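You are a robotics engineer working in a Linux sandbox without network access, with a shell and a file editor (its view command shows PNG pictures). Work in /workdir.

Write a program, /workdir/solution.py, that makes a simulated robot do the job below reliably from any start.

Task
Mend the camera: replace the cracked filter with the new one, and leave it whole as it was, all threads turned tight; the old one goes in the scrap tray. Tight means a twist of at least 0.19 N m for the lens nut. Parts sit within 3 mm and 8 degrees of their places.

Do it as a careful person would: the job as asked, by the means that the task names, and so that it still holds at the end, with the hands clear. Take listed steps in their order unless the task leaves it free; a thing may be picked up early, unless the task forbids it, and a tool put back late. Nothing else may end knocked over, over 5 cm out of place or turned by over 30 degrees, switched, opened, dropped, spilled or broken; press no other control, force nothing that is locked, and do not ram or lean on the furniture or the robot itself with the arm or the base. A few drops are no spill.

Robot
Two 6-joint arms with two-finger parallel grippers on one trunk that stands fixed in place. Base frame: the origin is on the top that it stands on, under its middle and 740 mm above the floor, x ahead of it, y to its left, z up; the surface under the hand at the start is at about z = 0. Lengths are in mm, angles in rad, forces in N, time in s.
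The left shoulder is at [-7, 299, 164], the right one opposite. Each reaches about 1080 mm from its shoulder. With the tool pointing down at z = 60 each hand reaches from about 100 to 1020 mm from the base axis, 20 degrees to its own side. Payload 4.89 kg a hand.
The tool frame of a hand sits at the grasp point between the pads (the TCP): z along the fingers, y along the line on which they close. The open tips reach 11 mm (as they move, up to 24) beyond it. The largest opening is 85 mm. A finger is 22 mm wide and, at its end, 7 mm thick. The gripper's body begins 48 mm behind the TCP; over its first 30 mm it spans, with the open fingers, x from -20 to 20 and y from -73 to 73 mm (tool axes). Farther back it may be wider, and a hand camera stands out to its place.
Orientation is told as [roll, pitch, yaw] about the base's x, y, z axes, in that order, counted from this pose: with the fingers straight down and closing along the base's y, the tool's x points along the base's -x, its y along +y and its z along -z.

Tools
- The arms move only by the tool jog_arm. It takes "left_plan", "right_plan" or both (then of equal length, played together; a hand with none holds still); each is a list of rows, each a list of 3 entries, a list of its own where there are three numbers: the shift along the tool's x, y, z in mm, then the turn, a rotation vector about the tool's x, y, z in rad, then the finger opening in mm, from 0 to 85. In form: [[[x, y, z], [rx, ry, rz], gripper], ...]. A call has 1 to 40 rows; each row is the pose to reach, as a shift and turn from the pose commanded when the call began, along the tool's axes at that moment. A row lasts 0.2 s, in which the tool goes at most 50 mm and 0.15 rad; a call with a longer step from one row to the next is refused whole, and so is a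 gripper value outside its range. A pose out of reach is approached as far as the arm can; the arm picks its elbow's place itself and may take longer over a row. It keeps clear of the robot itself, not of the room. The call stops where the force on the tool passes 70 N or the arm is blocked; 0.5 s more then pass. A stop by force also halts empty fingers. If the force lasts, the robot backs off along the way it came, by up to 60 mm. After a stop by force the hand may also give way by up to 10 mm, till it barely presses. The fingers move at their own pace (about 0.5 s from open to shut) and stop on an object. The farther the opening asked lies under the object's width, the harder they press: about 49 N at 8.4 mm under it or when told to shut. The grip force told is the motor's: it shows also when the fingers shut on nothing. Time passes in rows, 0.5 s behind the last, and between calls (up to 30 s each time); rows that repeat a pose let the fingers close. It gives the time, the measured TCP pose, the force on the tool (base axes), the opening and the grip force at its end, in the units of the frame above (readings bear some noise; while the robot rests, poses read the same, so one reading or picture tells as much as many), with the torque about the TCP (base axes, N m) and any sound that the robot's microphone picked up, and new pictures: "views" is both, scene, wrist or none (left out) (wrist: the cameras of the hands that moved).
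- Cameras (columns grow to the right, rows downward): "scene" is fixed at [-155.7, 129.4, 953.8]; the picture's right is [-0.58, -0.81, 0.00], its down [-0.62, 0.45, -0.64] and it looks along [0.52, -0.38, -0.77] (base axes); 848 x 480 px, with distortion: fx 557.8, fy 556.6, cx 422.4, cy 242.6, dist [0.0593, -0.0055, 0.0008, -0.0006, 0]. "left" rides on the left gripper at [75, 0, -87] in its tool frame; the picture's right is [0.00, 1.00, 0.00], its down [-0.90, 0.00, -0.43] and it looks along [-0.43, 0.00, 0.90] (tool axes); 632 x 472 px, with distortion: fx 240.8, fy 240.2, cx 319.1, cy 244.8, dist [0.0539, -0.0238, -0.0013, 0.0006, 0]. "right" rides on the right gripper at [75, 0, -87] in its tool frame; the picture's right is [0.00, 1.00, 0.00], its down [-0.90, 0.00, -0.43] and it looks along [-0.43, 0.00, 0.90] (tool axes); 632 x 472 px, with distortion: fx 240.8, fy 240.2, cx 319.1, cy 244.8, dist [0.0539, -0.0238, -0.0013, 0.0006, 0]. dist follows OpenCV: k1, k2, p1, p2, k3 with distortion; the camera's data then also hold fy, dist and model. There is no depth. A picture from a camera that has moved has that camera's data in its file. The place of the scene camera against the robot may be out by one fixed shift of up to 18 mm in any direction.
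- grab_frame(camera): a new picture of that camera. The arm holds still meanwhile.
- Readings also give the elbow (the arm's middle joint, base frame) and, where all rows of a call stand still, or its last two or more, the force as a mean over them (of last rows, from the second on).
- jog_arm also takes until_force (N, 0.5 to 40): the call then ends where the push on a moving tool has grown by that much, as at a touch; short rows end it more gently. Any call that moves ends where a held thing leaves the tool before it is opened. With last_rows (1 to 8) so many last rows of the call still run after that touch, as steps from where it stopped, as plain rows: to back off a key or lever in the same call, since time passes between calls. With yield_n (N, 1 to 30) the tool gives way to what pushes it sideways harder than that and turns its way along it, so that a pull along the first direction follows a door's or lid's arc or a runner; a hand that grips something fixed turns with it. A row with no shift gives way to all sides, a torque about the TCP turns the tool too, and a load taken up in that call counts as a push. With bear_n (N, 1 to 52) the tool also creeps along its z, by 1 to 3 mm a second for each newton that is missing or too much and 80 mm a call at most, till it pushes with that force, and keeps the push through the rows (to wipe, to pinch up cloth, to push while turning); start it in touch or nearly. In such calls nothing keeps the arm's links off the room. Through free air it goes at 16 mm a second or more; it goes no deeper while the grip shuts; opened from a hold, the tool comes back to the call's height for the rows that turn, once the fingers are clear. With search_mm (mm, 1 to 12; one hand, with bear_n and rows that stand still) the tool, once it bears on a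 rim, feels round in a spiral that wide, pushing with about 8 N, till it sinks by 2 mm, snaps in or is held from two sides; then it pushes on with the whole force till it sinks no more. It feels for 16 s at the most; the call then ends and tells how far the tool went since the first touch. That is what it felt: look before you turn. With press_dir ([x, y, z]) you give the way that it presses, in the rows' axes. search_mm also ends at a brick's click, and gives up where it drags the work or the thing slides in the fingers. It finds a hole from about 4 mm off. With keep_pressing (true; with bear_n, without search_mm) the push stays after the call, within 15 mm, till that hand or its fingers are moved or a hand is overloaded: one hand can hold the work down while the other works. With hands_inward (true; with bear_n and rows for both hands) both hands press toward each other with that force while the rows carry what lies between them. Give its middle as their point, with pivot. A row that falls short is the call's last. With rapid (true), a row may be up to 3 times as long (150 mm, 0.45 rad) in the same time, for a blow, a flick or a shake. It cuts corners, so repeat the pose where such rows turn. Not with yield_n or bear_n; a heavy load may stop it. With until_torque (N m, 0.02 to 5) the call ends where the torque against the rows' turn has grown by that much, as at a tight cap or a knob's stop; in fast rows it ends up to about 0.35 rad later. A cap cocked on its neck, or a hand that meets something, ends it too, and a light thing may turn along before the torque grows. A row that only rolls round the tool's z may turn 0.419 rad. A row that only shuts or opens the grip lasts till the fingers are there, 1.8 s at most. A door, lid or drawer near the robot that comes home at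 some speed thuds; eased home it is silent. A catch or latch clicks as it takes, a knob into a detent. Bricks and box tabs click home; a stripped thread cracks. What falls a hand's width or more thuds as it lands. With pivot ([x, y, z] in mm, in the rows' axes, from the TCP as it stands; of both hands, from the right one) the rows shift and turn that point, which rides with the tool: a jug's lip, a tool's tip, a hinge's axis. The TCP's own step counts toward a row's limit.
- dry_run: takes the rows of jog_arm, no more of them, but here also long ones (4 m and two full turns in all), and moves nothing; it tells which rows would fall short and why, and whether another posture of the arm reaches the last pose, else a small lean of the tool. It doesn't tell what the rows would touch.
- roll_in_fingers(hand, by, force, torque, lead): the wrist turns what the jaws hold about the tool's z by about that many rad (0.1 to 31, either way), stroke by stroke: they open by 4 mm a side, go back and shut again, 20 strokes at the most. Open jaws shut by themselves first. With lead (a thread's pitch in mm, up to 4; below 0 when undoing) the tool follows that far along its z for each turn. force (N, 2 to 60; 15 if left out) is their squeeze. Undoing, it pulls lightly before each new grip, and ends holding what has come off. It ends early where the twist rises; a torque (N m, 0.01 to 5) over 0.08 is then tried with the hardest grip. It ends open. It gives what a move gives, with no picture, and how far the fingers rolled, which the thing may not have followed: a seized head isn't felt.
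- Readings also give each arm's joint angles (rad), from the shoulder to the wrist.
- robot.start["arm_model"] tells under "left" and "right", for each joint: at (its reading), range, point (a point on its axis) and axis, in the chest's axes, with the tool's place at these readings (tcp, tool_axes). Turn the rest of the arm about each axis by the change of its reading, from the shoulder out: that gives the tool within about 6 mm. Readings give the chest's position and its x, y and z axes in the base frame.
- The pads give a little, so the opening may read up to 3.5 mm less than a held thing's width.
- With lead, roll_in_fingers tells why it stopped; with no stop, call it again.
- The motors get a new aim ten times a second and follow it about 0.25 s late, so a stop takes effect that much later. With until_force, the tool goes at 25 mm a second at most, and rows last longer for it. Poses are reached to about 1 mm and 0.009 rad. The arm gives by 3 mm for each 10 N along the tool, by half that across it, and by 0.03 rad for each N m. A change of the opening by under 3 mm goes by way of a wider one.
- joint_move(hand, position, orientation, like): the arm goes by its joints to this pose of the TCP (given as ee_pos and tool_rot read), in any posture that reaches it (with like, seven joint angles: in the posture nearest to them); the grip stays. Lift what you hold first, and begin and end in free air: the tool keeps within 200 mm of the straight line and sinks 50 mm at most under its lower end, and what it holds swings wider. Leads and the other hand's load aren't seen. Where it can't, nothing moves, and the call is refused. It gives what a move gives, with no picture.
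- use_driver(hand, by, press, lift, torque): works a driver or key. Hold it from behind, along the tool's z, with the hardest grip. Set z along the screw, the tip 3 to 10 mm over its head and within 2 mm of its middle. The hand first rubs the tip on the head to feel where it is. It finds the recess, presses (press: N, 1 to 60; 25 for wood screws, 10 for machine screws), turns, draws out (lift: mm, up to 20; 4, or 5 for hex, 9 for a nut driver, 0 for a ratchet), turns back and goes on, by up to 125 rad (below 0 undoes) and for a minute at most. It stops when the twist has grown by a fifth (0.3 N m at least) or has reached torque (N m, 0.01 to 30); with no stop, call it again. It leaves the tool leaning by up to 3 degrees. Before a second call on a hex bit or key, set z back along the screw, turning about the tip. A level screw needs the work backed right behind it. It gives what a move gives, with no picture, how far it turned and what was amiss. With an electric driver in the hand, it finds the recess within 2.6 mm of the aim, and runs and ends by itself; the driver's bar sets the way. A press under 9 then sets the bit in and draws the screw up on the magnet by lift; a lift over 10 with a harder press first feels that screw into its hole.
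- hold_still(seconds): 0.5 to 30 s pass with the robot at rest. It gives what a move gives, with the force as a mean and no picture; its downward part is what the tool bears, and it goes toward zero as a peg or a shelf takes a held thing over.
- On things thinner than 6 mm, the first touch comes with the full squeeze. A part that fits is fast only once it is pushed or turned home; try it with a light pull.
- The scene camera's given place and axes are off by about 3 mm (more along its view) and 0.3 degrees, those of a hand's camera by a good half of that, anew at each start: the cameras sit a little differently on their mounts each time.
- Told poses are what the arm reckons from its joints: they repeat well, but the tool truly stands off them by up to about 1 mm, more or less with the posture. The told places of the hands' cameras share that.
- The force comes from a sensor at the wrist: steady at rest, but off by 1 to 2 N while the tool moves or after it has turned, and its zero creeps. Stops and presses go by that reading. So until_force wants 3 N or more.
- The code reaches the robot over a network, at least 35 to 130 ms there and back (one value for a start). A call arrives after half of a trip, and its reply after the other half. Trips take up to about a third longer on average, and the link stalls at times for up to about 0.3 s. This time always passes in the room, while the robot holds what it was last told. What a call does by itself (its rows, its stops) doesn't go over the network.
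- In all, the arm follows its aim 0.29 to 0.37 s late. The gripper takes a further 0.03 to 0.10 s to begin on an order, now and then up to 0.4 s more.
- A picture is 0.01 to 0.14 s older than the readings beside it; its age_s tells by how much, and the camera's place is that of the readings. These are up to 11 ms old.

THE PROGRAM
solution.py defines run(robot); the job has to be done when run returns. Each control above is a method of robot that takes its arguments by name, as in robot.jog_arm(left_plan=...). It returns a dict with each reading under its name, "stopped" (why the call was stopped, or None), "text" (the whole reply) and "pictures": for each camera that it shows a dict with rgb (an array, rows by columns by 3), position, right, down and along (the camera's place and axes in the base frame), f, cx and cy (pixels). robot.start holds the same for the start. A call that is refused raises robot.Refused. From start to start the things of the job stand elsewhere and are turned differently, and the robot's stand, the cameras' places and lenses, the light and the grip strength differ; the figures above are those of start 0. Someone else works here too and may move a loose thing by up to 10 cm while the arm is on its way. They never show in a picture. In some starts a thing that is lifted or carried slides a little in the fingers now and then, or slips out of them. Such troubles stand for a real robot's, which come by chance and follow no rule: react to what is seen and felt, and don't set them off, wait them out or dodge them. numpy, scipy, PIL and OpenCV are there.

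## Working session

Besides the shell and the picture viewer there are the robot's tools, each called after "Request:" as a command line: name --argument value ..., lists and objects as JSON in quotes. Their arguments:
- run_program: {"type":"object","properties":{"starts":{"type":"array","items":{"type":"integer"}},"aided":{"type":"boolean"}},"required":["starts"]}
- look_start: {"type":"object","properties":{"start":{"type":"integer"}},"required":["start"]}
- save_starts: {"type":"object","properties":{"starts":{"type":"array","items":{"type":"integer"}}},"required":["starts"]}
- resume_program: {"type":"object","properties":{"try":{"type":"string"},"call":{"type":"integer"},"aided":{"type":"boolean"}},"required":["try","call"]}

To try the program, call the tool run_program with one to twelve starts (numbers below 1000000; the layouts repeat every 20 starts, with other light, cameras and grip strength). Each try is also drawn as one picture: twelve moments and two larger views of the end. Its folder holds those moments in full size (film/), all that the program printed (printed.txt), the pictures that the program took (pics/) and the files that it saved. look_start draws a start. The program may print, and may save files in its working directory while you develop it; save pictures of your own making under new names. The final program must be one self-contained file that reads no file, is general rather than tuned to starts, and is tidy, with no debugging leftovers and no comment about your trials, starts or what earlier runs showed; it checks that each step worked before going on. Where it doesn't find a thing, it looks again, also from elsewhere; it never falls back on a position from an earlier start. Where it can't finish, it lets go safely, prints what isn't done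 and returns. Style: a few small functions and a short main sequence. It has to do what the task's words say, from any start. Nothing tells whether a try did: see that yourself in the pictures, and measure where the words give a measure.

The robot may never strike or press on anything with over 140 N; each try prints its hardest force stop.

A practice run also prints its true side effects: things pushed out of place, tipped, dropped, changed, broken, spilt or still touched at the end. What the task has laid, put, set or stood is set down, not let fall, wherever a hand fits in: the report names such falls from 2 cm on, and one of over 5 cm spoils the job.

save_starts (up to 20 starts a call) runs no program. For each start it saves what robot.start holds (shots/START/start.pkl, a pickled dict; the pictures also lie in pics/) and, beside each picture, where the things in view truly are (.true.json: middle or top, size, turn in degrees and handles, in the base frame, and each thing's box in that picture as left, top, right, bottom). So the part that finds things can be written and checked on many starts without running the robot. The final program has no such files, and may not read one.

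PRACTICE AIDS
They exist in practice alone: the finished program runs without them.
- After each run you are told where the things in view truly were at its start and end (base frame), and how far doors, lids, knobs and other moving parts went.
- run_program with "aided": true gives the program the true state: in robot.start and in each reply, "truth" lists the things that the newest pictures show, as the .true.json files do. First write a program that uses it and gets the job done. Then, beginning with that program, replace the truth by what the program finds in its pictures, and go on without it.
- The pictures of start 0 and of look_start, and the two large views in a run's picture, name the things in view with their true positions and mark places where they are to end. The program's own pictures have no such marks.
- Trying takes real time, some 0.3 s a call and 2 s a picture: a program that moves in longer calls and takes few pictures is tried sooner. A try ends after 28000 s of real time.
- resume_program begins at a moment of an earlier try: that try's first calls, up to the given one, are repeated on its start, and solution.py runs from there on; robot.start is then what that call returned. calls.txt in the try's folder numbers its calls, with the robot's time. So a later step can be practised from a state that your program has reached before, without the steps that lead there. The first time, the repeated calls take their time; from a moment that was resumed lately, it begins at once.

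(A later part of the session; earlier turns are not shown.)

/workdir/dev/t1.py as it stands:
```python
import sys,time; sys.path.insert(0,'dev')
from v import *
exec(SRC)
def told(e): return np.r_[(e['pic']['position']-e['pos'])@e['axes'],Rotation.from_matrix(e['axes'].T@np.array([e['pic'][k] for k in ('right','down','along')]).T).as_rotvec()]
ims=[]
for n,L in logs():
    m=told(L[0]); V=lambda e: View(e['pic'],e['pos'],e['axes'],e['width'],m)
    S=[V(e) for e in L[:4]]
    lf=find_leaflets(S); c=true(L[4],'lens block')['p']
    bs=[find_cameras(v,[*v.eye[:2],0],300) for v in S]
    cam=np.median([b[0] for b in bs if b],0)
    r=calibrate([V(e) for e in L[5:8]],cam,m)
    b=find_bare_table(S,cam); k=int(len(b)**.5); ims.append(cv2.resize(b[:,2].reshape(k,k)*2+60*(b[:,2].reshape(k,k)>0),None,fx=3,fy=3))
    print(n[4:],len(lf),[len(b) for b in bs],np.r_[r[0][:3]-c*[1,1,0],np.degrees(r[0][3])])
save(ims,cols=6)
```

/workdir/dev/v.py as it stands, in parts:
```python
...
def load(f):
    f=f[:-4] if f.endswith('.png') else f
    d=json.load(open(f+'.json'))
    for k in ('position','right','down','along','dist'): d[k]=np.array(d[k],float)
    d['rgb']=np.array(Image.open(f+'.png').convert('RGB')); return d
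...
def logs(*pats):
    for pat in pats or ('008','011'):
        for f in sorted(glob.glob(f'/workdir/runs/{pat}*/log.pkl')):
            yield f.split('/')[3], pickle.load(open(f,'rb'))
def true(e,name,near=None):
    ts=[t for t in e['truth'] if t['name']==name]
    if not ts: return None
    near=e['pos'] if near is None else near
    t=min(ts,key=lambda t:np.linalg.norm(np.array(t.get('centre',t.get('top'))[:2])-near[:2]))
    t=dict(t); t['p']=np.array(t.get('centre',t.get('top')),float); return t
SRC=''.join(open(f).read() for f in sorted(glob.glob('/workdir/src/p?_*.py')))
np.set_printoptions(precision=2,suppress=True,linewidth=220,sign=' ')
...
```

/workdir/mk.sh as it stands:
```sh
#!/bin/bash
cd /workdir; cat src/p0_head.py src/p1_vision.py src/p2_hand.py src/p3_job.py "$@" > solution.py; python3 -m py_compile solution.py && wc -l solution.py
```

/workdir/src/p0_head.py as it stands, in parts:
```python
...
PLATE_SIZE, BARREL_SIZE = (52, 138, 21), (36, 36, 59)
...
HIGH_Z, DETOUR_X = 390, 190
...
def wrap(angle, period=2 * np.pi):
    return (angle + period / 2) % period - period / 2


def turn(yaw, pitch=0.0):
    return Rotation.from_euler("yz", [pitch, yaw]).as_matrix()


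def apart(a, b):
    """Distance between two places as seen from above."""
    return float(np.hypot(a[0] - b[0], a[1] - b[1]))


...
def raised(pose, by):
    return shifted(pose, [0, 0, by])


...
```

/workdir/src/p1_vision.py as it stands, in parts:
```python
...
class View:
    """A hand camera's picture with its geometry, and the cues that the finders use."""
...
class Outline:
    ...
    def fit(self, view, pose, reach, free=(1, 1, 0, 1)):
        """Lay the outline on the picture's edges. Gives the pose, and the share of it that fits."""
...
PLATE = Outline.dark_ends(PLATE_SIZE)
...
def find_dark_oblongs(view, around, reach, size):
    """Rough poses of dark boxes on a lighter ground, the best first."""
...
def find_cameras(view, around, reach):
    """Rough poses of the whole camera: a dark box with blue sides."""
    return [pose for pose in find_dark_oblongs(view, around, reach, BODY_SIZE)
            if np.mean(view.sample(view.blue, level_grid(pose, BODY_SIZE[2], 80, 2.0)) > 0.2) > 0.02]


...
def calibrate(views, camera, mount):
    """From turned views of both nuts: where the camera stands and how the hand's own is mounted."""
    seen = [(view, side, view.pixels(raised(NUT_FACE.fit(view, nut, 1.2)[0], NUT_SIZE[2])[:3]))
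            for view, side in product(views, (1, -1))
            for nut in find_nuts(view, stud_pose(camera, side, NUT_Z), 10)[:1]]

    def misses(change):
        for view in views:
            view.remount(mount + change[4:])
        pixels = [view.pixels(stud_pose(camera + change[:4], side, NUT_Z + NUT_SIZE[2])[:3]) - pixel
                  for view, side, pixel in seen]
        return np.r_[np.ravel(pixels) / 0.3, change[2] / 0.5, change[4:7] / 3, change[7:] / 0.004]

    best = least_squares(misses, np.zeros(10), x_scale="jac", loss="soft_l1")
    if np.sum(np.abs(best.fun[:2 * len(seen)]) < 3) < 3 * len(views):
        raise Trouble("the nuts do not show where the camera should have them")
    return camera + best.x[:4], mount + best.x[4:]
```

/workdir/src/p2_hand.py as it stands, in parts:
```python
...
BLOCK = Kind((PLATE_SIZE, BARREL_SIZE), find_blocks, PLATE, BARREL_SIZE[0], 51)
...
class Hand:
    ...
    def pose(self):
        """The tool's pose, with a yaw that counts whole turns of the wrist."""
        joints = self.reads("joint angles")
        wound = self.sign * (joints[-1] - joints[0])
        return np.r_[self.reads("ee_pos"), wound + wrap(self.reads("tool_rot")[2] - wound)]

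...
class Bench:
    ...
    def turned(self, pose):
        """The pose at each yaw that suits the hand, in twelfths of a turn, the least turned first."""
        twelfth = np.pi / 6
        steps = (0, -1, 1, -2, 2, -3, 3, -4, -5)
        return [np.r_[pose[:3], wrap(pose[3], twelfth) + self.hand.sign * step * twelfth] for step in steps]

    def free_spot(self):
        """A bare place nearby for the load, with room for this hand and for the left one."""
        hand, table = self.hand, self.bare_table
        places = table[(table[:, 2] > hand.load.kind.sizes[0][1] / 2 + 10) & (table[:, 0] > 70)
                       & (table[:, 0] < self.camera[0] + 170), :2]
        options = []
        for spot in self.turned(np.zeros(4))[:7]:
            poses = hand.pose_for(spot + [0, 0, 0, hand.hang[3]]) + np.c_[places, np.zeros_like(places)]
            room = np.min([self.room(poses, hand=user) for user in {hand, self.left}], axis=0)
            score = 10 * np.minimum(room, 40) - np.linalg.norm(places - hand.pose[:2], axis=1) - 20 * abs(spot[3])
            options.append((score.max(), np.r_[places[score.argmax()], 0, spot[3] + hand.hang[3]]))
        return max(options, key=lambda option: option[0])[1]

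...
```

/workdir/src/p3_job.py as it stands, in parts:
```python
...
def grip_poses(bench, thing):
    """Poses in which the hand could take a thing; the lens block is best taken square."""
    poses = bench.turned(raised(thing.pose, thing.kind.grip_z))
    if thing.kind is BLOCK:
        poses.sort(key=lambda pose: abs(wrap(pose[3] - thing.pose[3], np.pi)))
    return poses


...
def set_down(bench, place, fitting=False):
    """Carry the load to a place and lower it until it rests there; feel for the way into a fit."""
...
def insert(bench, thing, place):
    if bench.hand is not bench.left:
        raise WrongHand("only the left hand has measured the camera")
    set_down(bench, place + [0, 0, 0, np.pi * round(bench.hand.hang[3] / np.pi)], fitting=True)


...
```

View /workdir/pics/a.png

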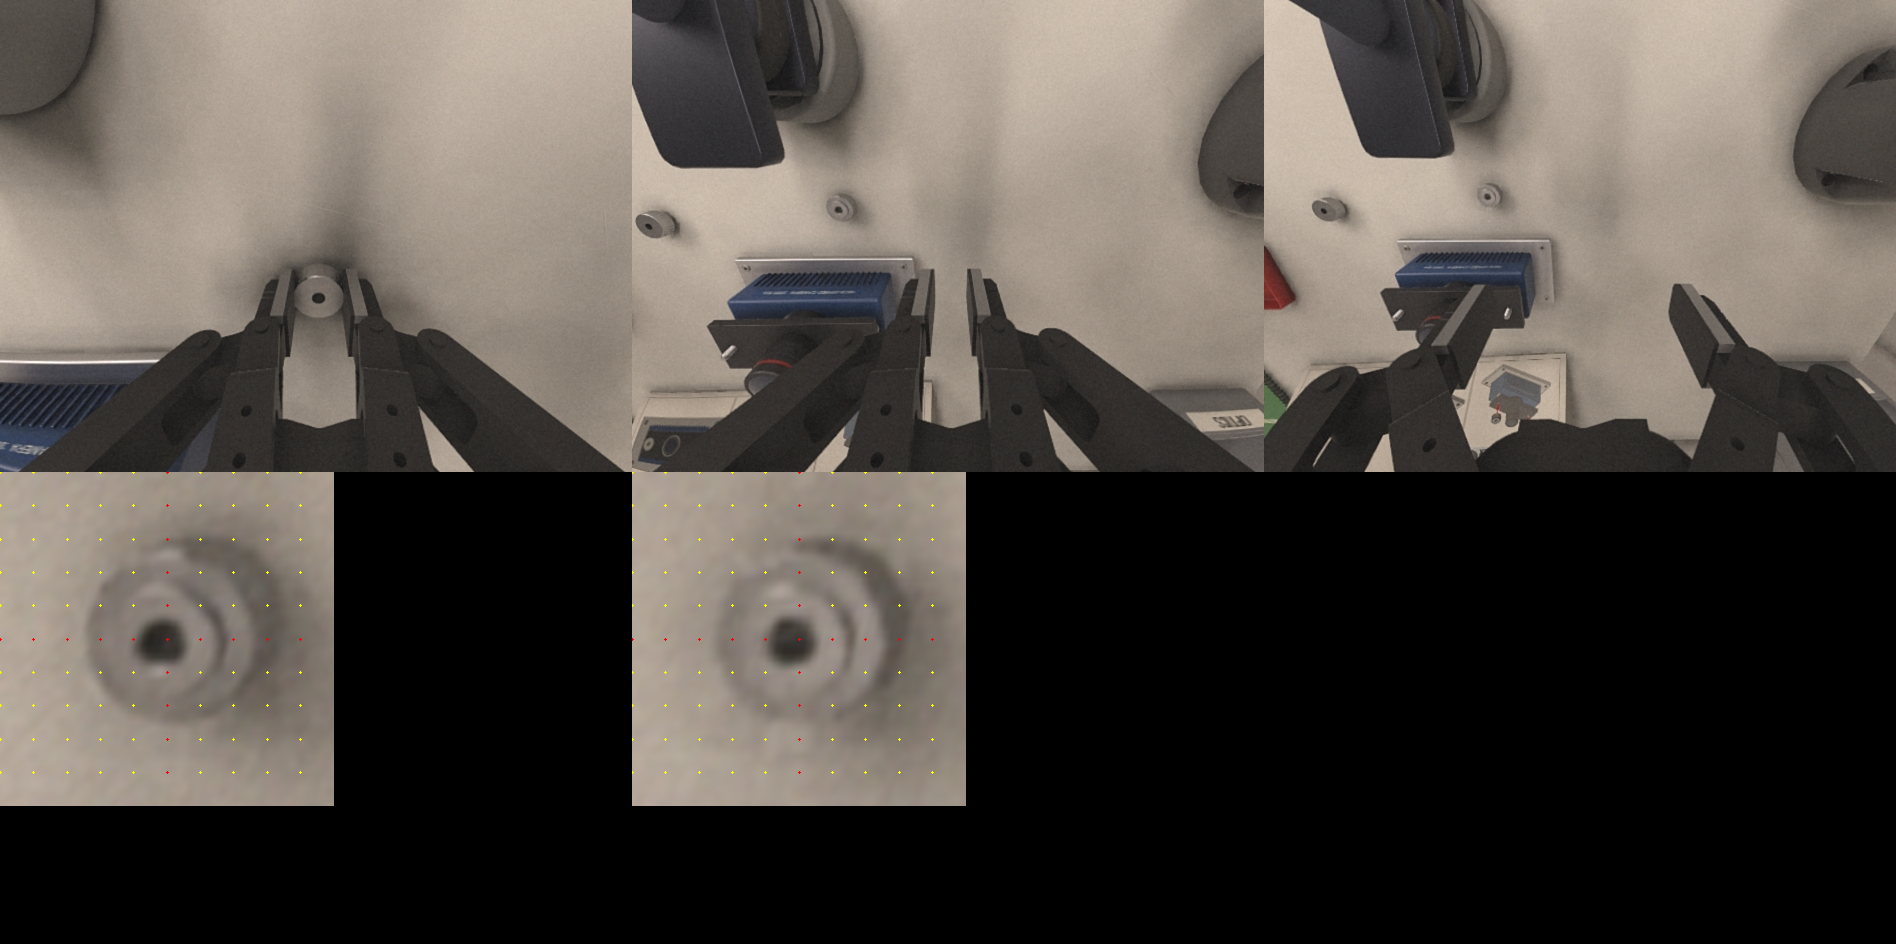

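```bash
cd /workdir && cat > dev/t3.py <<'E'
exec(open('dev/t1.py').read().split('ims=[]')[0])
exec(SRC.replace("    if np.sum(np.abs(best.fun","    print(len(seen),best.x,best.fun,best.nfev)\n    if np.sum(np.abs(best.fun"))
for n,L in logs('008_start1'):
    m=told(L[0]); V=lambda e: View(e['pic'],e['pos'],e['axes'],e['width'],m)
    S=[V(e) for e in L[:4]]
    bs=[find_cameras(v,[*v.eye[:2],0],300) for v in S]; print(bs)
    cam=np.median([b[0] for b in bs if b],0)
    r=calibrate([V(e) for e in L[5:8]],cam,m)
E
python3 dev/t3.py
```

```text
[[array([480.4 , 192.1 ,   0.  ,  -0.52]), array([ 132.4,  138.1,    0. ,    0. ]), array([309.4 ,  15.1 ,   0.  ,  -0.26]), array([360.4 ,  57.1 ,   0.  ,  -1.31])], [array([510.6 , 200.1 ,   0.  ,  -0.52]), array([309.6 ,  17.1 ,   0.  ,  -0.35])], [array([ 134.32,  129.29,    0.  ,    0.  ]), array([311.32,  27.29,   0.  ,  -0.26]), array([ 320.32,   84.29,    0.  ,    0.  ])], [array([ 132.94,  128.24,    0.  ,    0.  ]), array([348.94,  62.24,   0.  ,  -1.22])]]
0 [ 0.  0.  0.  0.  0.  0.  0.  0.  0.  0.] [ 0.  0.  0.  0.  0.  0.  0.] 1Traceback (most recent call last):
  File "/workdir/dev/t3.py", line 8, in <module>
    r=calibrate([V(e) for e in L[5:8]],cam,m)
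  File "<string>", line 355, in calibrate
Trouble: the nuts do not show where the camera should have them
```

```bash
cd /workdir && sed -i 's/bs=\[find_cameras(v,\[\*v.eye\[:2\],0\],300) for v in S\]/bs=[[p for p in find_cameras(v,[*v.eye[:2],0],300) if all(b.entry(v.eye,raised(p,58)[:3])>.97 for b in lf)] for v in S]/' dev/t1.py && python3 dev/t1.py
```

```text
start1 1 [2, 1, 3, 1] [ 0.37 -0.2  -0.03  0.13]
start10 1 [2, 1, 1, 1] [ 0.28 -0.71  0.07  0.02]
start15 1 [4, 2, 2, 2] [-0.08  0.42 -0.02  0.15]
start2 1 [2, 2, 2, 2] [ 0.17  0.27  0.03 -0.29]
start3 1 [1, 2, 1, 1] [ 0.22 -0.18  0.06 -0.19]
start5 1 [1, 2, 2, 2] [ 0.14 -0.23 -0.01 -0.21]
start11 1 [1, 1, 1, 2] [ 0.38 -0.68  0.07 -0.12]
start12 1 [1, 1, 2, 1] [-0.08 -0.67 -0.06 -0.19]
start13 1 [2, 1, 2, 1] [ 0.15 -0.09  0.06  0.32]
start14 1 [1, 2, 2, 3] [-0.35  0.06  0.06 -0.03]
start16 0 [2, 2, 1, 2] [ 0.52 -0.01  0.03 -0.07]
start17 1 [2, 1, 2, 2] [ 0.04  0.12 -0.05 -0.04]
start22 1 [2, 2, 2, 2] [-0.61  0.67 -0.01 -0.03]
start4 1 [1, 1, 1, 2] [-0.06 -0.22 -0.05  0.02]
start6 1 [2, 2, 1, 1] [ 0.19 -0.18 -0.04  0.14]
start7 1 [1, 1, 1, 1] [ 0.21 -0.19  0.    0.09]
start8 1 [0, 2, 2, 3] [ 0.38 -0.28 -0.05 -0.1 ]
start9 1 [1, 1, 1, 2] [ 0.08 -0.16 -0.04 -0.04]
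```

View /workdir/pics/a.png

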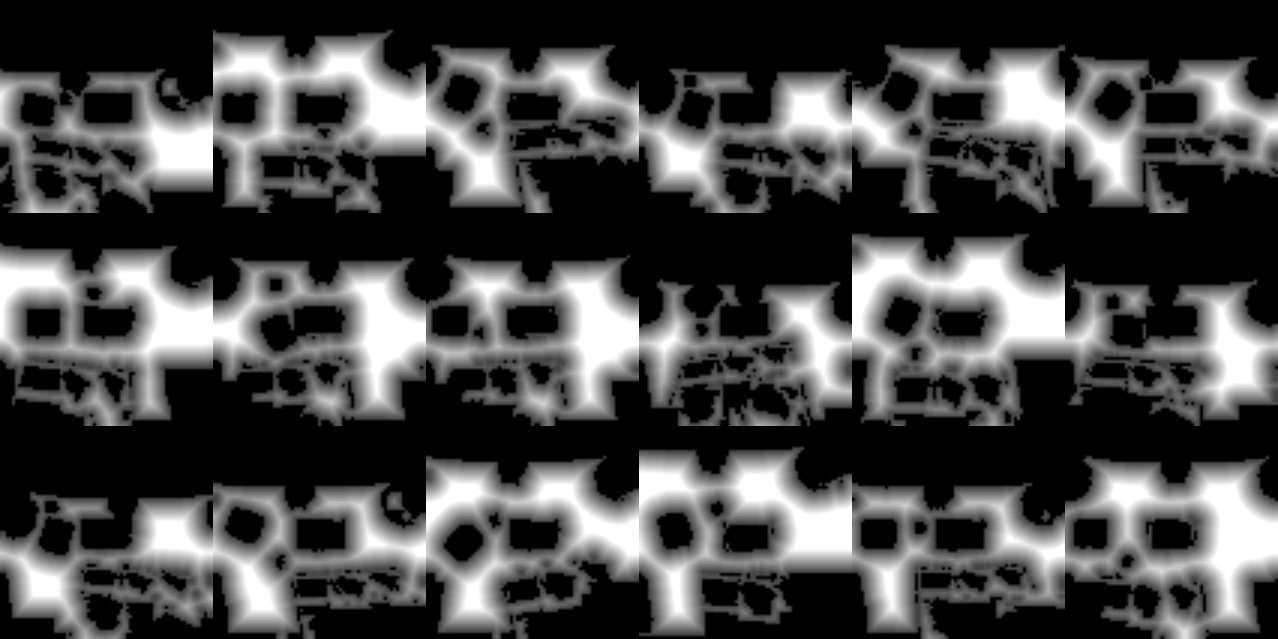

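```bash
cd /workdir && python3 - <<'E'
s=open('src/p2_hand.py').read()
s=s.replace('''        hand, table = self.hand, self.bare_table
        places = table[(table[:, 2] > hand.load.kind.sizes[0][1] / 2 + 10) & (table[:, 0] > 70)
                       & (table[:, 0] < self.camera[0] + 170), :2]
        options = []
''','''        hand, (x, _, bare) = self.hand, self.bare_table.T
        table = self.bare_table[(bare > 20) & (x > 70) & (x < self.camera[0] + 170)]
        places, options = table[:, :2], []
        margin = table[:, 2] - hand.load.kind.sizes[0][1] / 4
''').replace("for user in {hand, self.left}], axis=0)","for user in {hand, self.left}] + [margin], axis=0)")
open('src/p2_hand.py','w').write(s)
E
./mk.sh dev/trace.py
```

```text
937 solution.py
```

Request:
run_program --starts '[18,19,13,3]' --aided true

```text
start 18: the program ran to its end; ended at 974 s after 265 calls; force stops 0; side effects: none; picture: runs/012_start18/film.png
truly, at the start (base frame, mm): new filter middle [383.0, -97.0, 7.0], turned 91.0 degrees; lens block middle [330.0, 35.0, 89.0], turned -90.0 degrees; lens nut middle [330.0, 91.0, 88.0], turned -90.0 degrees; lens nut middle [330.0, -21.0, 88.0], turned -90.0 degrees; scrap tray top [343.0, -258.0, 4.0], turned 167.0 degrees; leaflet middle [586.0, 65.0, 133.0], turned -94.0 degrees; scrap tray middle [343.0, -258.0, 11.0], turned 167.0 degrees; notebook middle [610.0, -435.0, 7.0], turned -83.0 degrees
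truly, at the end (base frame, mm): lens block middle [330.0, 35.0, 89.0], turned 90.0 degrees; lens nut middle [330.0, 91.0, 88.0], turned -145.0 degrees; lens nut middle [330.0, -21.0, 88.0], turned -167.0 degrees; cracked filter middle [344.0, -259.0, 11.0], turned -90.0 degrees; scrap tray top [343.0, -258.0, 4.0], turned 167.0 degrees; leaflet middle [586.0, 65.0, 133.0], turned -94.0 degrees; scrap tray middle [343.0, -258.0, 11.0], turned 167.0 degrees
The camera is mended.

start 19: the program ran to its end; ended at 994 s after 277 calls; force stops 0; side effects: none; picture: runs/012_start19/film.png
truly, at the start (base frame, mm): new filter middle [230.0, -12.0, 7.0], turned -147.0 degrees; lens block middle [130.0, 35.0, 89.0], turned -90.0 degrees; lens nut middle [130.0, 91.0, 88.0], turned -90.0 degrees; lens nut middle [130.0, -21.0, 88.0], turned -90.0 degrees; scrap tray top [45.0, -236.0, 4.0], turned 93.0 degrees; leaflet middle [395.0, -66.0, 133.0], turned -83.0 degrees; notebook middle [410.0, -435.0, 7.0], turned -83.0 degrees
truly, at the end (base frame, mm): lens block middle [130.0, 35.0, 89.0], turned -90.0 degrees; lens nut middle [130.0, 91.0, 88.0], turned 164.0 degrees; lens nut middle [130.0, -21.0, 88.0], turned -30.0 degrees; cracked filter middle [45.0, -236.0, 11.0], turned -99.0 degrees; scrap tray top [45.0, -236.0, 4.0], turned 92.0 degrees; leaflet middle [395.0, -66.0, 133.0], turned -83.0 degrees; scrap tray middle [45.0, -236.0, 11.0], turned 92.0 degrees; vision chip case middle [15.0, -860.0, 9.0], turned -6.0 degrees; white mailer left inner wall middle [-29.0, -979.0, 2.0], turned to 0.0 degrees (shut 90.0, open 0.0); white mailer left wall top middle [-29.0, -1012.0, 2.0], turned to 0.0 degrees (shut 90.0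, open 0.0); white mailer left front ear middle [-118.0, -1054.0, 2.0], turned to -0.0 degrees (shut 90.0, open 0.0); white mailer left outer wall middle [-29.0, -1046.0, 2.0], turned to -0.0 degrees (shut 90.0, open 0.0)
truly, parts that move: white mailer left inner wall turns from 90 (shut) to 0 (open) degrees: 0 at the start, 0 to 0 on the way, 0 at the end; white mailer left wall top turns from 90 (shut) to 0 (open) degrees: 0 at the start, 0 to 0 on the way, 0 at the end; white mailer left front ear turns from 90 (shut) to 0 (open) degrees: -0 at the start, -0 to -0 on the way, -0 at the end; white mailer left outer wall turns from 90 (shut) to 0 (open) degrees: -0 at the start, -0 to -0 on the way, -0 at the end
The new filter: it is no longer where it was seen.
The camera is mended.

start 13: the program ran to its end; ended at 550 s after 155 calls; force stops 0; side effects: none; picture: runs/012_start13/film.png
truly, at the start (base frame, mm): new filter middle [280.0, -229.0, 7.0], turned -59.0 degrees; lens block middle [230.0, -15.0, 89.0], turned -90.0 degrees; lens nut middle [230.0, 41.0, 88.0], turned -90.0 degrees; lens nut middle [230.0, -71.0, 88.0], turned -90.0 degrees; scrap tray top [230.0, -335.0, 4.0], turned -90.0 degrees; leaflet middle [489.0, -114.0, 133.0], turned -87.0 degrees; notebook middle [510.0, -485.0, 7.0], turned -83.0 degrees
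truly, at the end (base frame, mm): new filter middle [280.0, -229.0, 7.0], turned -59.0 degrees; lens block middle [230.0, -15.0, 89.0], turned -90.0 degrees; lens nut middle [267.0, 153.0, 8.0], turned -126.0 degrees; lens nut middle [193.0, -184.0, 8.0], turned 31.0 degrees; scrap tray top [230.0, -335.0, 4.0], turned -90.0 degrees; leaflet middle [489.0, -114.0, 133.0], turned -87.0 degrees; scrap tray middle [230.0, -335.0, 11.0], turned -90.0 degrees
The lens block: it is no longer where it was seen.
The lens block: it is no longer where it was seen.
The lens block: it is no longer where it was seen.
The lens block: it is no longer where it was seen.
The lens block: it is no longer where it was seen.
The lens block: it is no longer where it was seen.
The lens block: it is no longer where it was seen.
The lens block: it is no longer where it was seen.
Giving up: too many tries with the lens block. Not done: lens block, put aside; cracked filter, put in tray; new filter, put in place; lens block, put in place; left nut, screw tight; right nut, screw tight

start 3: the program ran to its end; ended at 1006 s after 263 calls; force stops 0; side effects: none; picture: runs/012_start3/film.png
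truly, at the start (base frame, mm): new filter middle [322.0, -238.0, 7.0], turned 117.0 degrees; lens block middle [230.0, -65.0, 89.0], turned -90.0 degrees; lens nut middle [230.0, -9.0, 88.0], turned -90.0 degrees; lens nut middle [230.0, -121.0, 88.0], turned -90.0 degrees; scrap tray top [165.0, -291.0, 4.0], turned -27.0 degrees; leaflet middle [449.0, 26.0, 133.0], turned -98.0 degrees; notebook middle [510.0, -535.0, 7.0], turned -83.0 degrees; masking tape middle [525.0, -800.0, 13.0], turned -90.0 degrees
truly, at the end (base frame, mm): lens block middle [230.0, -65.0, 89.0], turned -90.0 degrees; lens nut middle [230.0, -9.0, 88.0], turned 146.0 degrees; lens nut middle [230.0, -121.0, 88.0], turned -20.0 degrees; cracked filter middle [166.0, -291.0, 11.0], turned -78.0 degrees; scrap tray top [165.0, -291.0, 4.0], turned -27.0 degrees; scrap tray middle [165.0, -291.0, 11.0], turned -27.0 degrees; leaflet middle [449.0, 26.0, 133.0], turned -98.0 degrees
The camera is mended.
```

```bash
cd /workdir; awk '/STEP lens block put_aside/,0' runs/012_start13/trace.txt | cut -c1-170 | head -14; echo; grep -E "STEP|hang|fit|camera \[|DRY|>stay l.*(sank|felt|search)" runs/012_start18/trace.txt | cut -c1-150; cat > dev/t4.py <<'E'
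import sys; sys.path.insert(0,'dev')
from v import *
exec(SRC)
V=lambda e: View(e['pic'],e['pos'],e['axes'],e['width'],e['mount'])
for n,L in logs('012'):
    for i,e in enumerate(L[13:],13):
        t=true(e,'lens block')
        if t and t['p'][2]>80 and apart(t['p'],e['pos'])<15 and not e['load'] and i<32:
            v=V(e); a=np.r_[t['p'][:2],59,0]
            r=find_dark_oblongs(v,a,10,PLATE_SIZE)
            print(n,i,e['pos'][2],[x-a for x in r],[(f[0]-a,round(f[1],2)) for f in (PLATE.fit(v,PLATE.fit(v,x,10)[0],3) for x in r)],round(PLATE.fit(v,a,3)[1],2))
E
python3 dev/t4.py
```

```text
STEP lens block put_aside after call 84
86 take>locate>travel>go l 463.3 [193.3, -182.7, 307.0] [0.002, 0.52] F [-0.1, 0.4, -0.1] T 0.02 w 50.4 0.0    
87 take>locate>travel>go l 465.0 [229.4, -15.3, 307.0] [-0.002, 0.009] F [-0.9, 0.2, -0.2] T -0.01 w 50.4 0.1    
88 take>locate>look>look>stay l 465.9 [229.4, -15.5, 307.0] [-0.002, 0.009] F [-0.5, 0.4, -0.8] T 0.0 w 50.4 0.0    PIC19
90 take>pick>travel>go l 468.9 [230.6, -15.5, 307.0] [-0.002, -0.522] F [-1.1, -0.4, -1.6] T -0.01 w 50.4 0.1    
91 take>pick>travel>go l 470.5 [230.1, -15.4, 154.9] [0.002, -0.522] F [-0.7, 0.1, -1.3] T 0.02 w 50.4 0.1    
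92 take>pick>look>look>stay l 471.4 [230.3, -15.5, 155.1] [0.002, -0.522] F [-0.5, 0.2, -1.6] T 0.01 w 50.4 0.2    PIC20
93 let_go l 472.9 [230.2, -15.0, 169.9] [0.002, -0.522] F [-0.5, 0.1, -1.9] T -0.01 w 50.4 0.0    
95 take>locate>travel>go l 474.7 [229.8, -14.3, 307.5] [-0.004, -0.522] F [-1.3, 0.0, -2.1] T -0.02 w 50.4 0.0    
96 take>locate>travel>go l 476.3 [229.8, -15.8, 307.0] [-0.002, 0.0] F [-0.2, -1.0, -1.1] T 0.01 w 50.4 0.0    
97 take>locate>look>look>stay l 477.2 [229.8, -15.8, 307.0] [-0.002, 0.0] F [-0.3, -1.0, -1.1] T 0.01 w 50.4 0.0    PIC21
99 take>pick>travel>go l 480.1 [230.8, -16.1, 306.6] [0.007, -0.513] F [-1.3, 0.5, -2.3] T -0.01 w 50.4 0.1    
100 take>pick>travel>go l 481.8 [229.9, -16.6, 155.4] [-0.007, -0.52] F [-1.0, -1.2, -1.6] T 0.02 w 50.4 0.1    
101 take>pick>look>look>stay l 482.7 [230.0, -16.6, 155.5] [-0.007, -0.52] F [-1.1, -1.0, -1.7] T 0.02 w 50.4 0.0    PIC22

STEP left nut put_aside after call 36
   camera [329.507  35.291   0.03   -0.   ] mount [ 76.008   1.505 -86.609  -0.353  -0.35    1.542]
   hang [  0.   0. -26.   0.]
   hang [  0.      0.    -26.122   0.   ]
58 put_aside>set_down l 250.6 [222.1, 142.8, 26.3] [-0.007, 0.005] F [0.1, -0.3, 0.6] T 0.0 w 25.6 45.9   stopped in row 11 (left hand): the force on 
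   fit confirm [222.42 142.77  -0.     0.01] 1.0
STEP right nut put_aside after call 61
   hang [ -0.034  -0.094 -25.9     0.   ]
   hang [ -0.034  -0.094 -27.271   0.   ]
83 put_aside>set_down l 448.4 [221.2, -72.4, 27.7] [0.004, 0.002] F [-1.1, 0.2, 0.9] T 0.0 w 25.2 45.5   stopped in row 11 (left hand): the force on t
   fit confirm [221.39 -72.54  -0.     0.  ] 1.0
STEP lens block put_aside after call 86
   hang [ -0.202   0.097 -50.77    0.524]
   fit pick [328.37  34.94  59.03  -0.01] 0.78
   hang [ -0.996  -0.526 -50.77    0.514]
   hang [ -0.996  -0.526 -50.413   0.514]
107 put_aside>set_down l 484.0 [342.2, 204.1, 51.3] [-0.003, 1.055] F [-0.4, -0.1, -1.6] T 0.0 w 35.6 44.2   stopped in row 11 (left hand): the force 
   fit confirm [342.71 204.26   0.     1.58] 0.75
STEP cracked filter put_in_tray after call 110
   hang [  0.194  -0.214 -28.17    0.   ]
   fit pick [329.45  35.82  58.03  -0.  ] 0.98
   hang [  0.046   0.216 -28.17   -0.   ]
   hang [  0.046   0.216 -28.137   0.   ]
133 put_in_tray>set_down l 516.5 [343.5, -258.1, 32.1] [-0.005, -0.003] F [-0.1, -0.5, 0.6] T -0.02 w 34.0 45.2   stopped in row 11 (left hand): the f
   fit confirm [ 343.64 -258.19    4.     -0.  ] 1.0
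STEP new filter put_in_place after call 139
   hang [  0.442   0.066 -28.1     0.   ]
   fit pick [383.02 -97.18  -0.    -1.57] 0.94
   hang [  0.779   0.317 -28.1    -0.   ]
   hang [  0.779   0.317 -28.025   0.   ]
162 put_in_place>insert>set_down l 555.6 [328.4, 34.9, 86.2] [-0.006, -0.004] F [-0.2, 0.6, 1.1] T 0.0 w 34.0 44.6   stopped in row 11 (left hand): th
   fit confirm [329.17  35.21  58.03  -0.  ] 1.0
STEP lens block put_in_place after call 165
   hang [ -0.193  -0.35  -50.8    -3.137]
   fit pick [342.67 203.69   0.    -4.7 ] 1.0
   hang [ -0.084   0.174 -50.8    -3.135]
   hang [ -0.084   0.174 -50.93   -3.135]
186 put_in_place>insert>set_down l 591.0 [329.5, 34.9, 109.7] [0.005, -0.007] F [0.3, 0.2, -1.6] T 0.0 w 36.0 45.1   stopped in row 11 (left hand): th
   fit confirm [329.07  35.25  59.03  -3.14] 1.0
STEP left nut screw_tight after call 189
   hang [  0.09    0.105 -26.4     0.   ]
   fit pick [222.27 142.99   0.    -0.01] 1.0
   hang [ -0.034   0.292 -26.4     0.   ]
   hang [ -0.034   0.292 -26.389   0.   ]
207 screw_tight>insert>set_down l 617.5 [329.7, 91.2, 112.8] [0.0, 0.0] F [-0.8, -0.3, 0.3] T -0.01 w 25.6 44.7   stopped in row 11 (left hand): the f
   fit screw_tight [329.51  91.29  80.03  -0.  ] 0.98
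STEP right nut screw_tight after call 229
   hang [ -0.264   0.019 -26.2     0.   ]
   fit pick [221.65 -72.29   0.    -0.  ] 1.0
   hang [  0.147   0.212 -26.2     0.   ]
   hang [  0.147   0.212 -26.2     0.   ]
249 screw_tight>insert>set_down l 813.5 [329.6, -20.9, 112.0] [-0.002, -0.003] F [0.2, 1.6, 0.9] T 0.0 w 25.2 44.6   stopped in row 11 (left hand): th
   fit screw_tight [329.51 -20.71  80.    -0.  ] 0.9
012_start13 19 307.0 [array([-6.,  0.,  0.,  0.])] [(array([ 0.25, -0.57, -0.  ,  0.01]), np.float32(1.0))] 1.0
012_start13 20 155.1 [array([-9., 12.,  0.,  0.])] [(array([-3.77, 11.18,  0.  ,  0.06]), np.float32(0.47))] 0.74
012_start13 21 307.0 [array([-6.,  0.,  0.,  0.])] [(array([ 0.06, -1.13, -0.  ,  0.  ]), np.float32(1.0))] 1.0
012_start13 22 155.5 [array([-9.,  6.,  0.,  0.])] [(array([-0.07, -0.22, -0.  ,  0.  ]), np.float32(0.8))] 0.8
012_start13 23 307.6 [array([-6.,  0.,  0.,  0.])] [(array([-0.02, -0.47, -0.  ,  0.  ]), np.float32(1.0))] 1.0
012_start13 24 154.5 [array([-12.,   0.,   0.,   0.])] [(array([ 0.  , -0.4 , -0.  ,  0.01]), np.float32(1.0))] 1.0
012_start13 25 307.0 [array([-3.,  0.,  0.,  0.])] [(array([ 0.66, -0.46, -0.  ,  0.01]), np.float32(1.0))] 1.0
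012_start13 26 155.4 [array([-9.,  6.,  0.,  0.])] [(array([-0.21, -0.19, -0.  ,  0.  ]), np.float32(0.79))] 0.79
012_start13 27 307.5 [array([-6.,  0.,  0.,  0.])] [(array([-0.03, -0.75, -0.  ,  0.  ]), np.float32(1.0))] 1.0
012_start13 28 154.8 [array([-9.,  6.,  0.,  0.])] [(array([-0.2, -0.2, -0. ,  0. ]), np.float32(0.76))] 0.78
012_start13 29 307.0 [array([-6.,  0.,  0.,  0.])] [(array([ 0.39, -0.41, -0.  ,  0.01]), np.float32(1.0))] 1.0
012_start13 30 154.9 [array([-9.,  6.,  0.,  0.])] [(array([-0.14, -0.17, -0.  ,  0.  ]), np.float32(0.79))] 0.79
012_start13 31 307.1 [array([-6.,  0.,  0.,  0.])] [(array([ 0.33, -0.73, -0.  ,  0.  ]), np.float32(1.0))] 1.0
012_start18 19 305.9 [array([-6.,  0.,  0.,  0.])] [(array([ 0.09, -0.29, -0.  ,  0.  ]), np.float32(1.0))] 1.0
012_start18 20 155.5 [array([-9.,  3.,  0.,  0.])] [(array([-0.61,  0.09, -0.  ,  0.  ]), np.float32(0.78))] 0.78
012_start19 19 306.6 [array([-6., -3.,  0.,  0.]), array([-84.,  -3.,   0.,   0.])] [(array([-0.02, -0.26, -0.  ,  0.  ]), np.float32(1.0)), (array([-79.51,  -2.18,   0.  ,  -0.03]), np.float32(0.47))] 1.0
012_start19 20 154.8 [array([-6.,  6.,  0.,  0.]), array([-87., -15.,   0.,   0.])] [(array([-0.03,  0.15, -0.  ,  0.  ]), np.float32(0.8)), (array([-80.15, -12.13,   0.  ,  -0.01]), np.float32(0.46))] 0.8
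012_start3 19 307.7 [array([-6.,  0.,  0.,  0.])] [(array([-0.32, -0.61, -0.  , -0.  ]), np.float32(1.0))] 1.0
012_start3 20 154.4 [array([-9., -3.,  0.,  0.])] [(array([-0.06, -0.25, -0.  , -0.  ]), np.float32(0.75))] 0.75
```

```bash
cd /workdir && cat > dev/ed.py <<'E'
def sub(f,*pairs):
    f='/workdir/src/'+{0:'p0_head',1:'p1_vision',2:'p2_hand',3:'p3_job'}[f]+'.py' if isinstance(f,int) else f
    s=open(f).read()
    for a,b in zip(pairs[::2],pairs[1::2]):
        assert s.count(a)==1,(s.count(a),a)
        s=s.replace(a,b)
    open(f,'w').write(s)
E
python3 - <<'E'
import sys; sys.path.insert(0,'dev')
from ed import sub
sub(1,'''    fits = [PLATE.fit(view, pose, 3) for pose in rough]''','''    fits = [PLATE.fit(view, pose, 3) for pose in [around] + rough]''')
sub(2,'''        self.hang = np.r_[offset[:3] @ turn(self.pose[3]), wrap(offset[3]) * (self.load.kind is BLOCK)]''',
'''        askew = wrap(offset[3] + EASY_YAW) - EASY_YAW if self.load.kind is BLOCK else 0
        self.hang = np.r_[offset[:3] @ turn(self.pose[3]), askew]''',
"def roomiest(self, poses, but=None):","def roomiest(self, poses, but=None, plenty=20):","np.minimum(room, 20)","np.minimum(room, plenty)",
"steps = (0, -1, 1, -2, 2, -3, 3, -4, -5)","steps = (0, -1, 1, -2, 2, -3, 3, -4, -5, -6, 4, -7)")
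sub(0,"HIGH_Z, DETOUR_X = 390, 190","HIGH_Z, DETOUR_X = 390, 190\nEASY_YAW = -1.2  # about the middle of the left wrist's range at the camera")
sub(3,'''def grip_poses(bench, thing):
    """Poses in which the hand could take a thing; the lens block is best taken square."""
    poses = bench.turned(raised(thing.pose, thing.kind.grip_z))
    if thing.kind is BLOCK:
        poses.sort(key=lambda pose: abs(wrap(pose[3] - thing.pose[3], np.pi)))
    return poses
''','''def grip_pose(bench, thing):
    """A pose in which the hand can take a thing, or None; the lens block is best taken square."""
    poses = bench.turned(raised(thing.pose, thing.kind.grip_z))
    if thing.kind is not BLOCK:
        return bench.roomiest(poses, but=thing)
    poses.sort(key=lambda pose: round(abs(wrap(pose[3] - thing.pose[3], np.pi)), 2))
    return bench.roomiest(poses, but=thing, plenty=4)
''',"grip = bench.roomiest(grip_poses(bench, thing), but=thing)","grip = grip_pose(bench, thing)",
"set_down(bench, place + [0, 0, 0, np.pi * round(bench.hand.hang[3] / np.pi)], fitting=True)","set_down(bench, place, fitting=True)")
E
./mk.sh dev/trace.py; cat > dev/moves.py <<'E'
# lists true moves of loose things and slides, from aided logs
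import sys,re; sys.path.insert(0,'dev')
from v import *
for n,L in logs(*sys.argv[1:]):
    out=[];seen=set()
    for i,e in enumerate(L):
        for t in e['truth'] or []:
            if t['name'] not in ('new filter','cracked filter','lens block','lens nut','scrap tray') or 'centre' not in t: continue
            mine=[p for k,p in e['things'].items() if k==t['name'] or (t['name']=='lens nut' and 'nut' in k)]
            if not mine: continue
            d=min(np.hypot(*(p[:2]-t['centre'][:2])) for p in mine); key=(t['name'],round(d/5))
            if (d>9 or t.get('tilt',0)>2) and key not in seen: seen.add(key); out.append(f"pic{i} {e['tag']} {t['name']} d={d:.0f} tilt={t.get('tilt')};")
    z=[float(re.findall(r'-?[\d.]+',l)[2]) for l in open(f'runs/{n}/trace.txt') if l.startswith('   hang')]
    print(n,*out,'slides',[round(b-a,1) for a,b in zip(z,z[1:]) if -18<b-a<-3.2], 'searches',sum('set_down>stay' in l for l in open(f'runs/{n}/trace.txt')))
E
python3 dev/moves.py 012
```

```text
940 solution.py
012_start13 slides [] searches 0
012_start18 slides [] searches 0
012_start19 pic32 pick new filter d=69 tilt=0; slides [] searches 1
012_start3 slides [] searches 0
```

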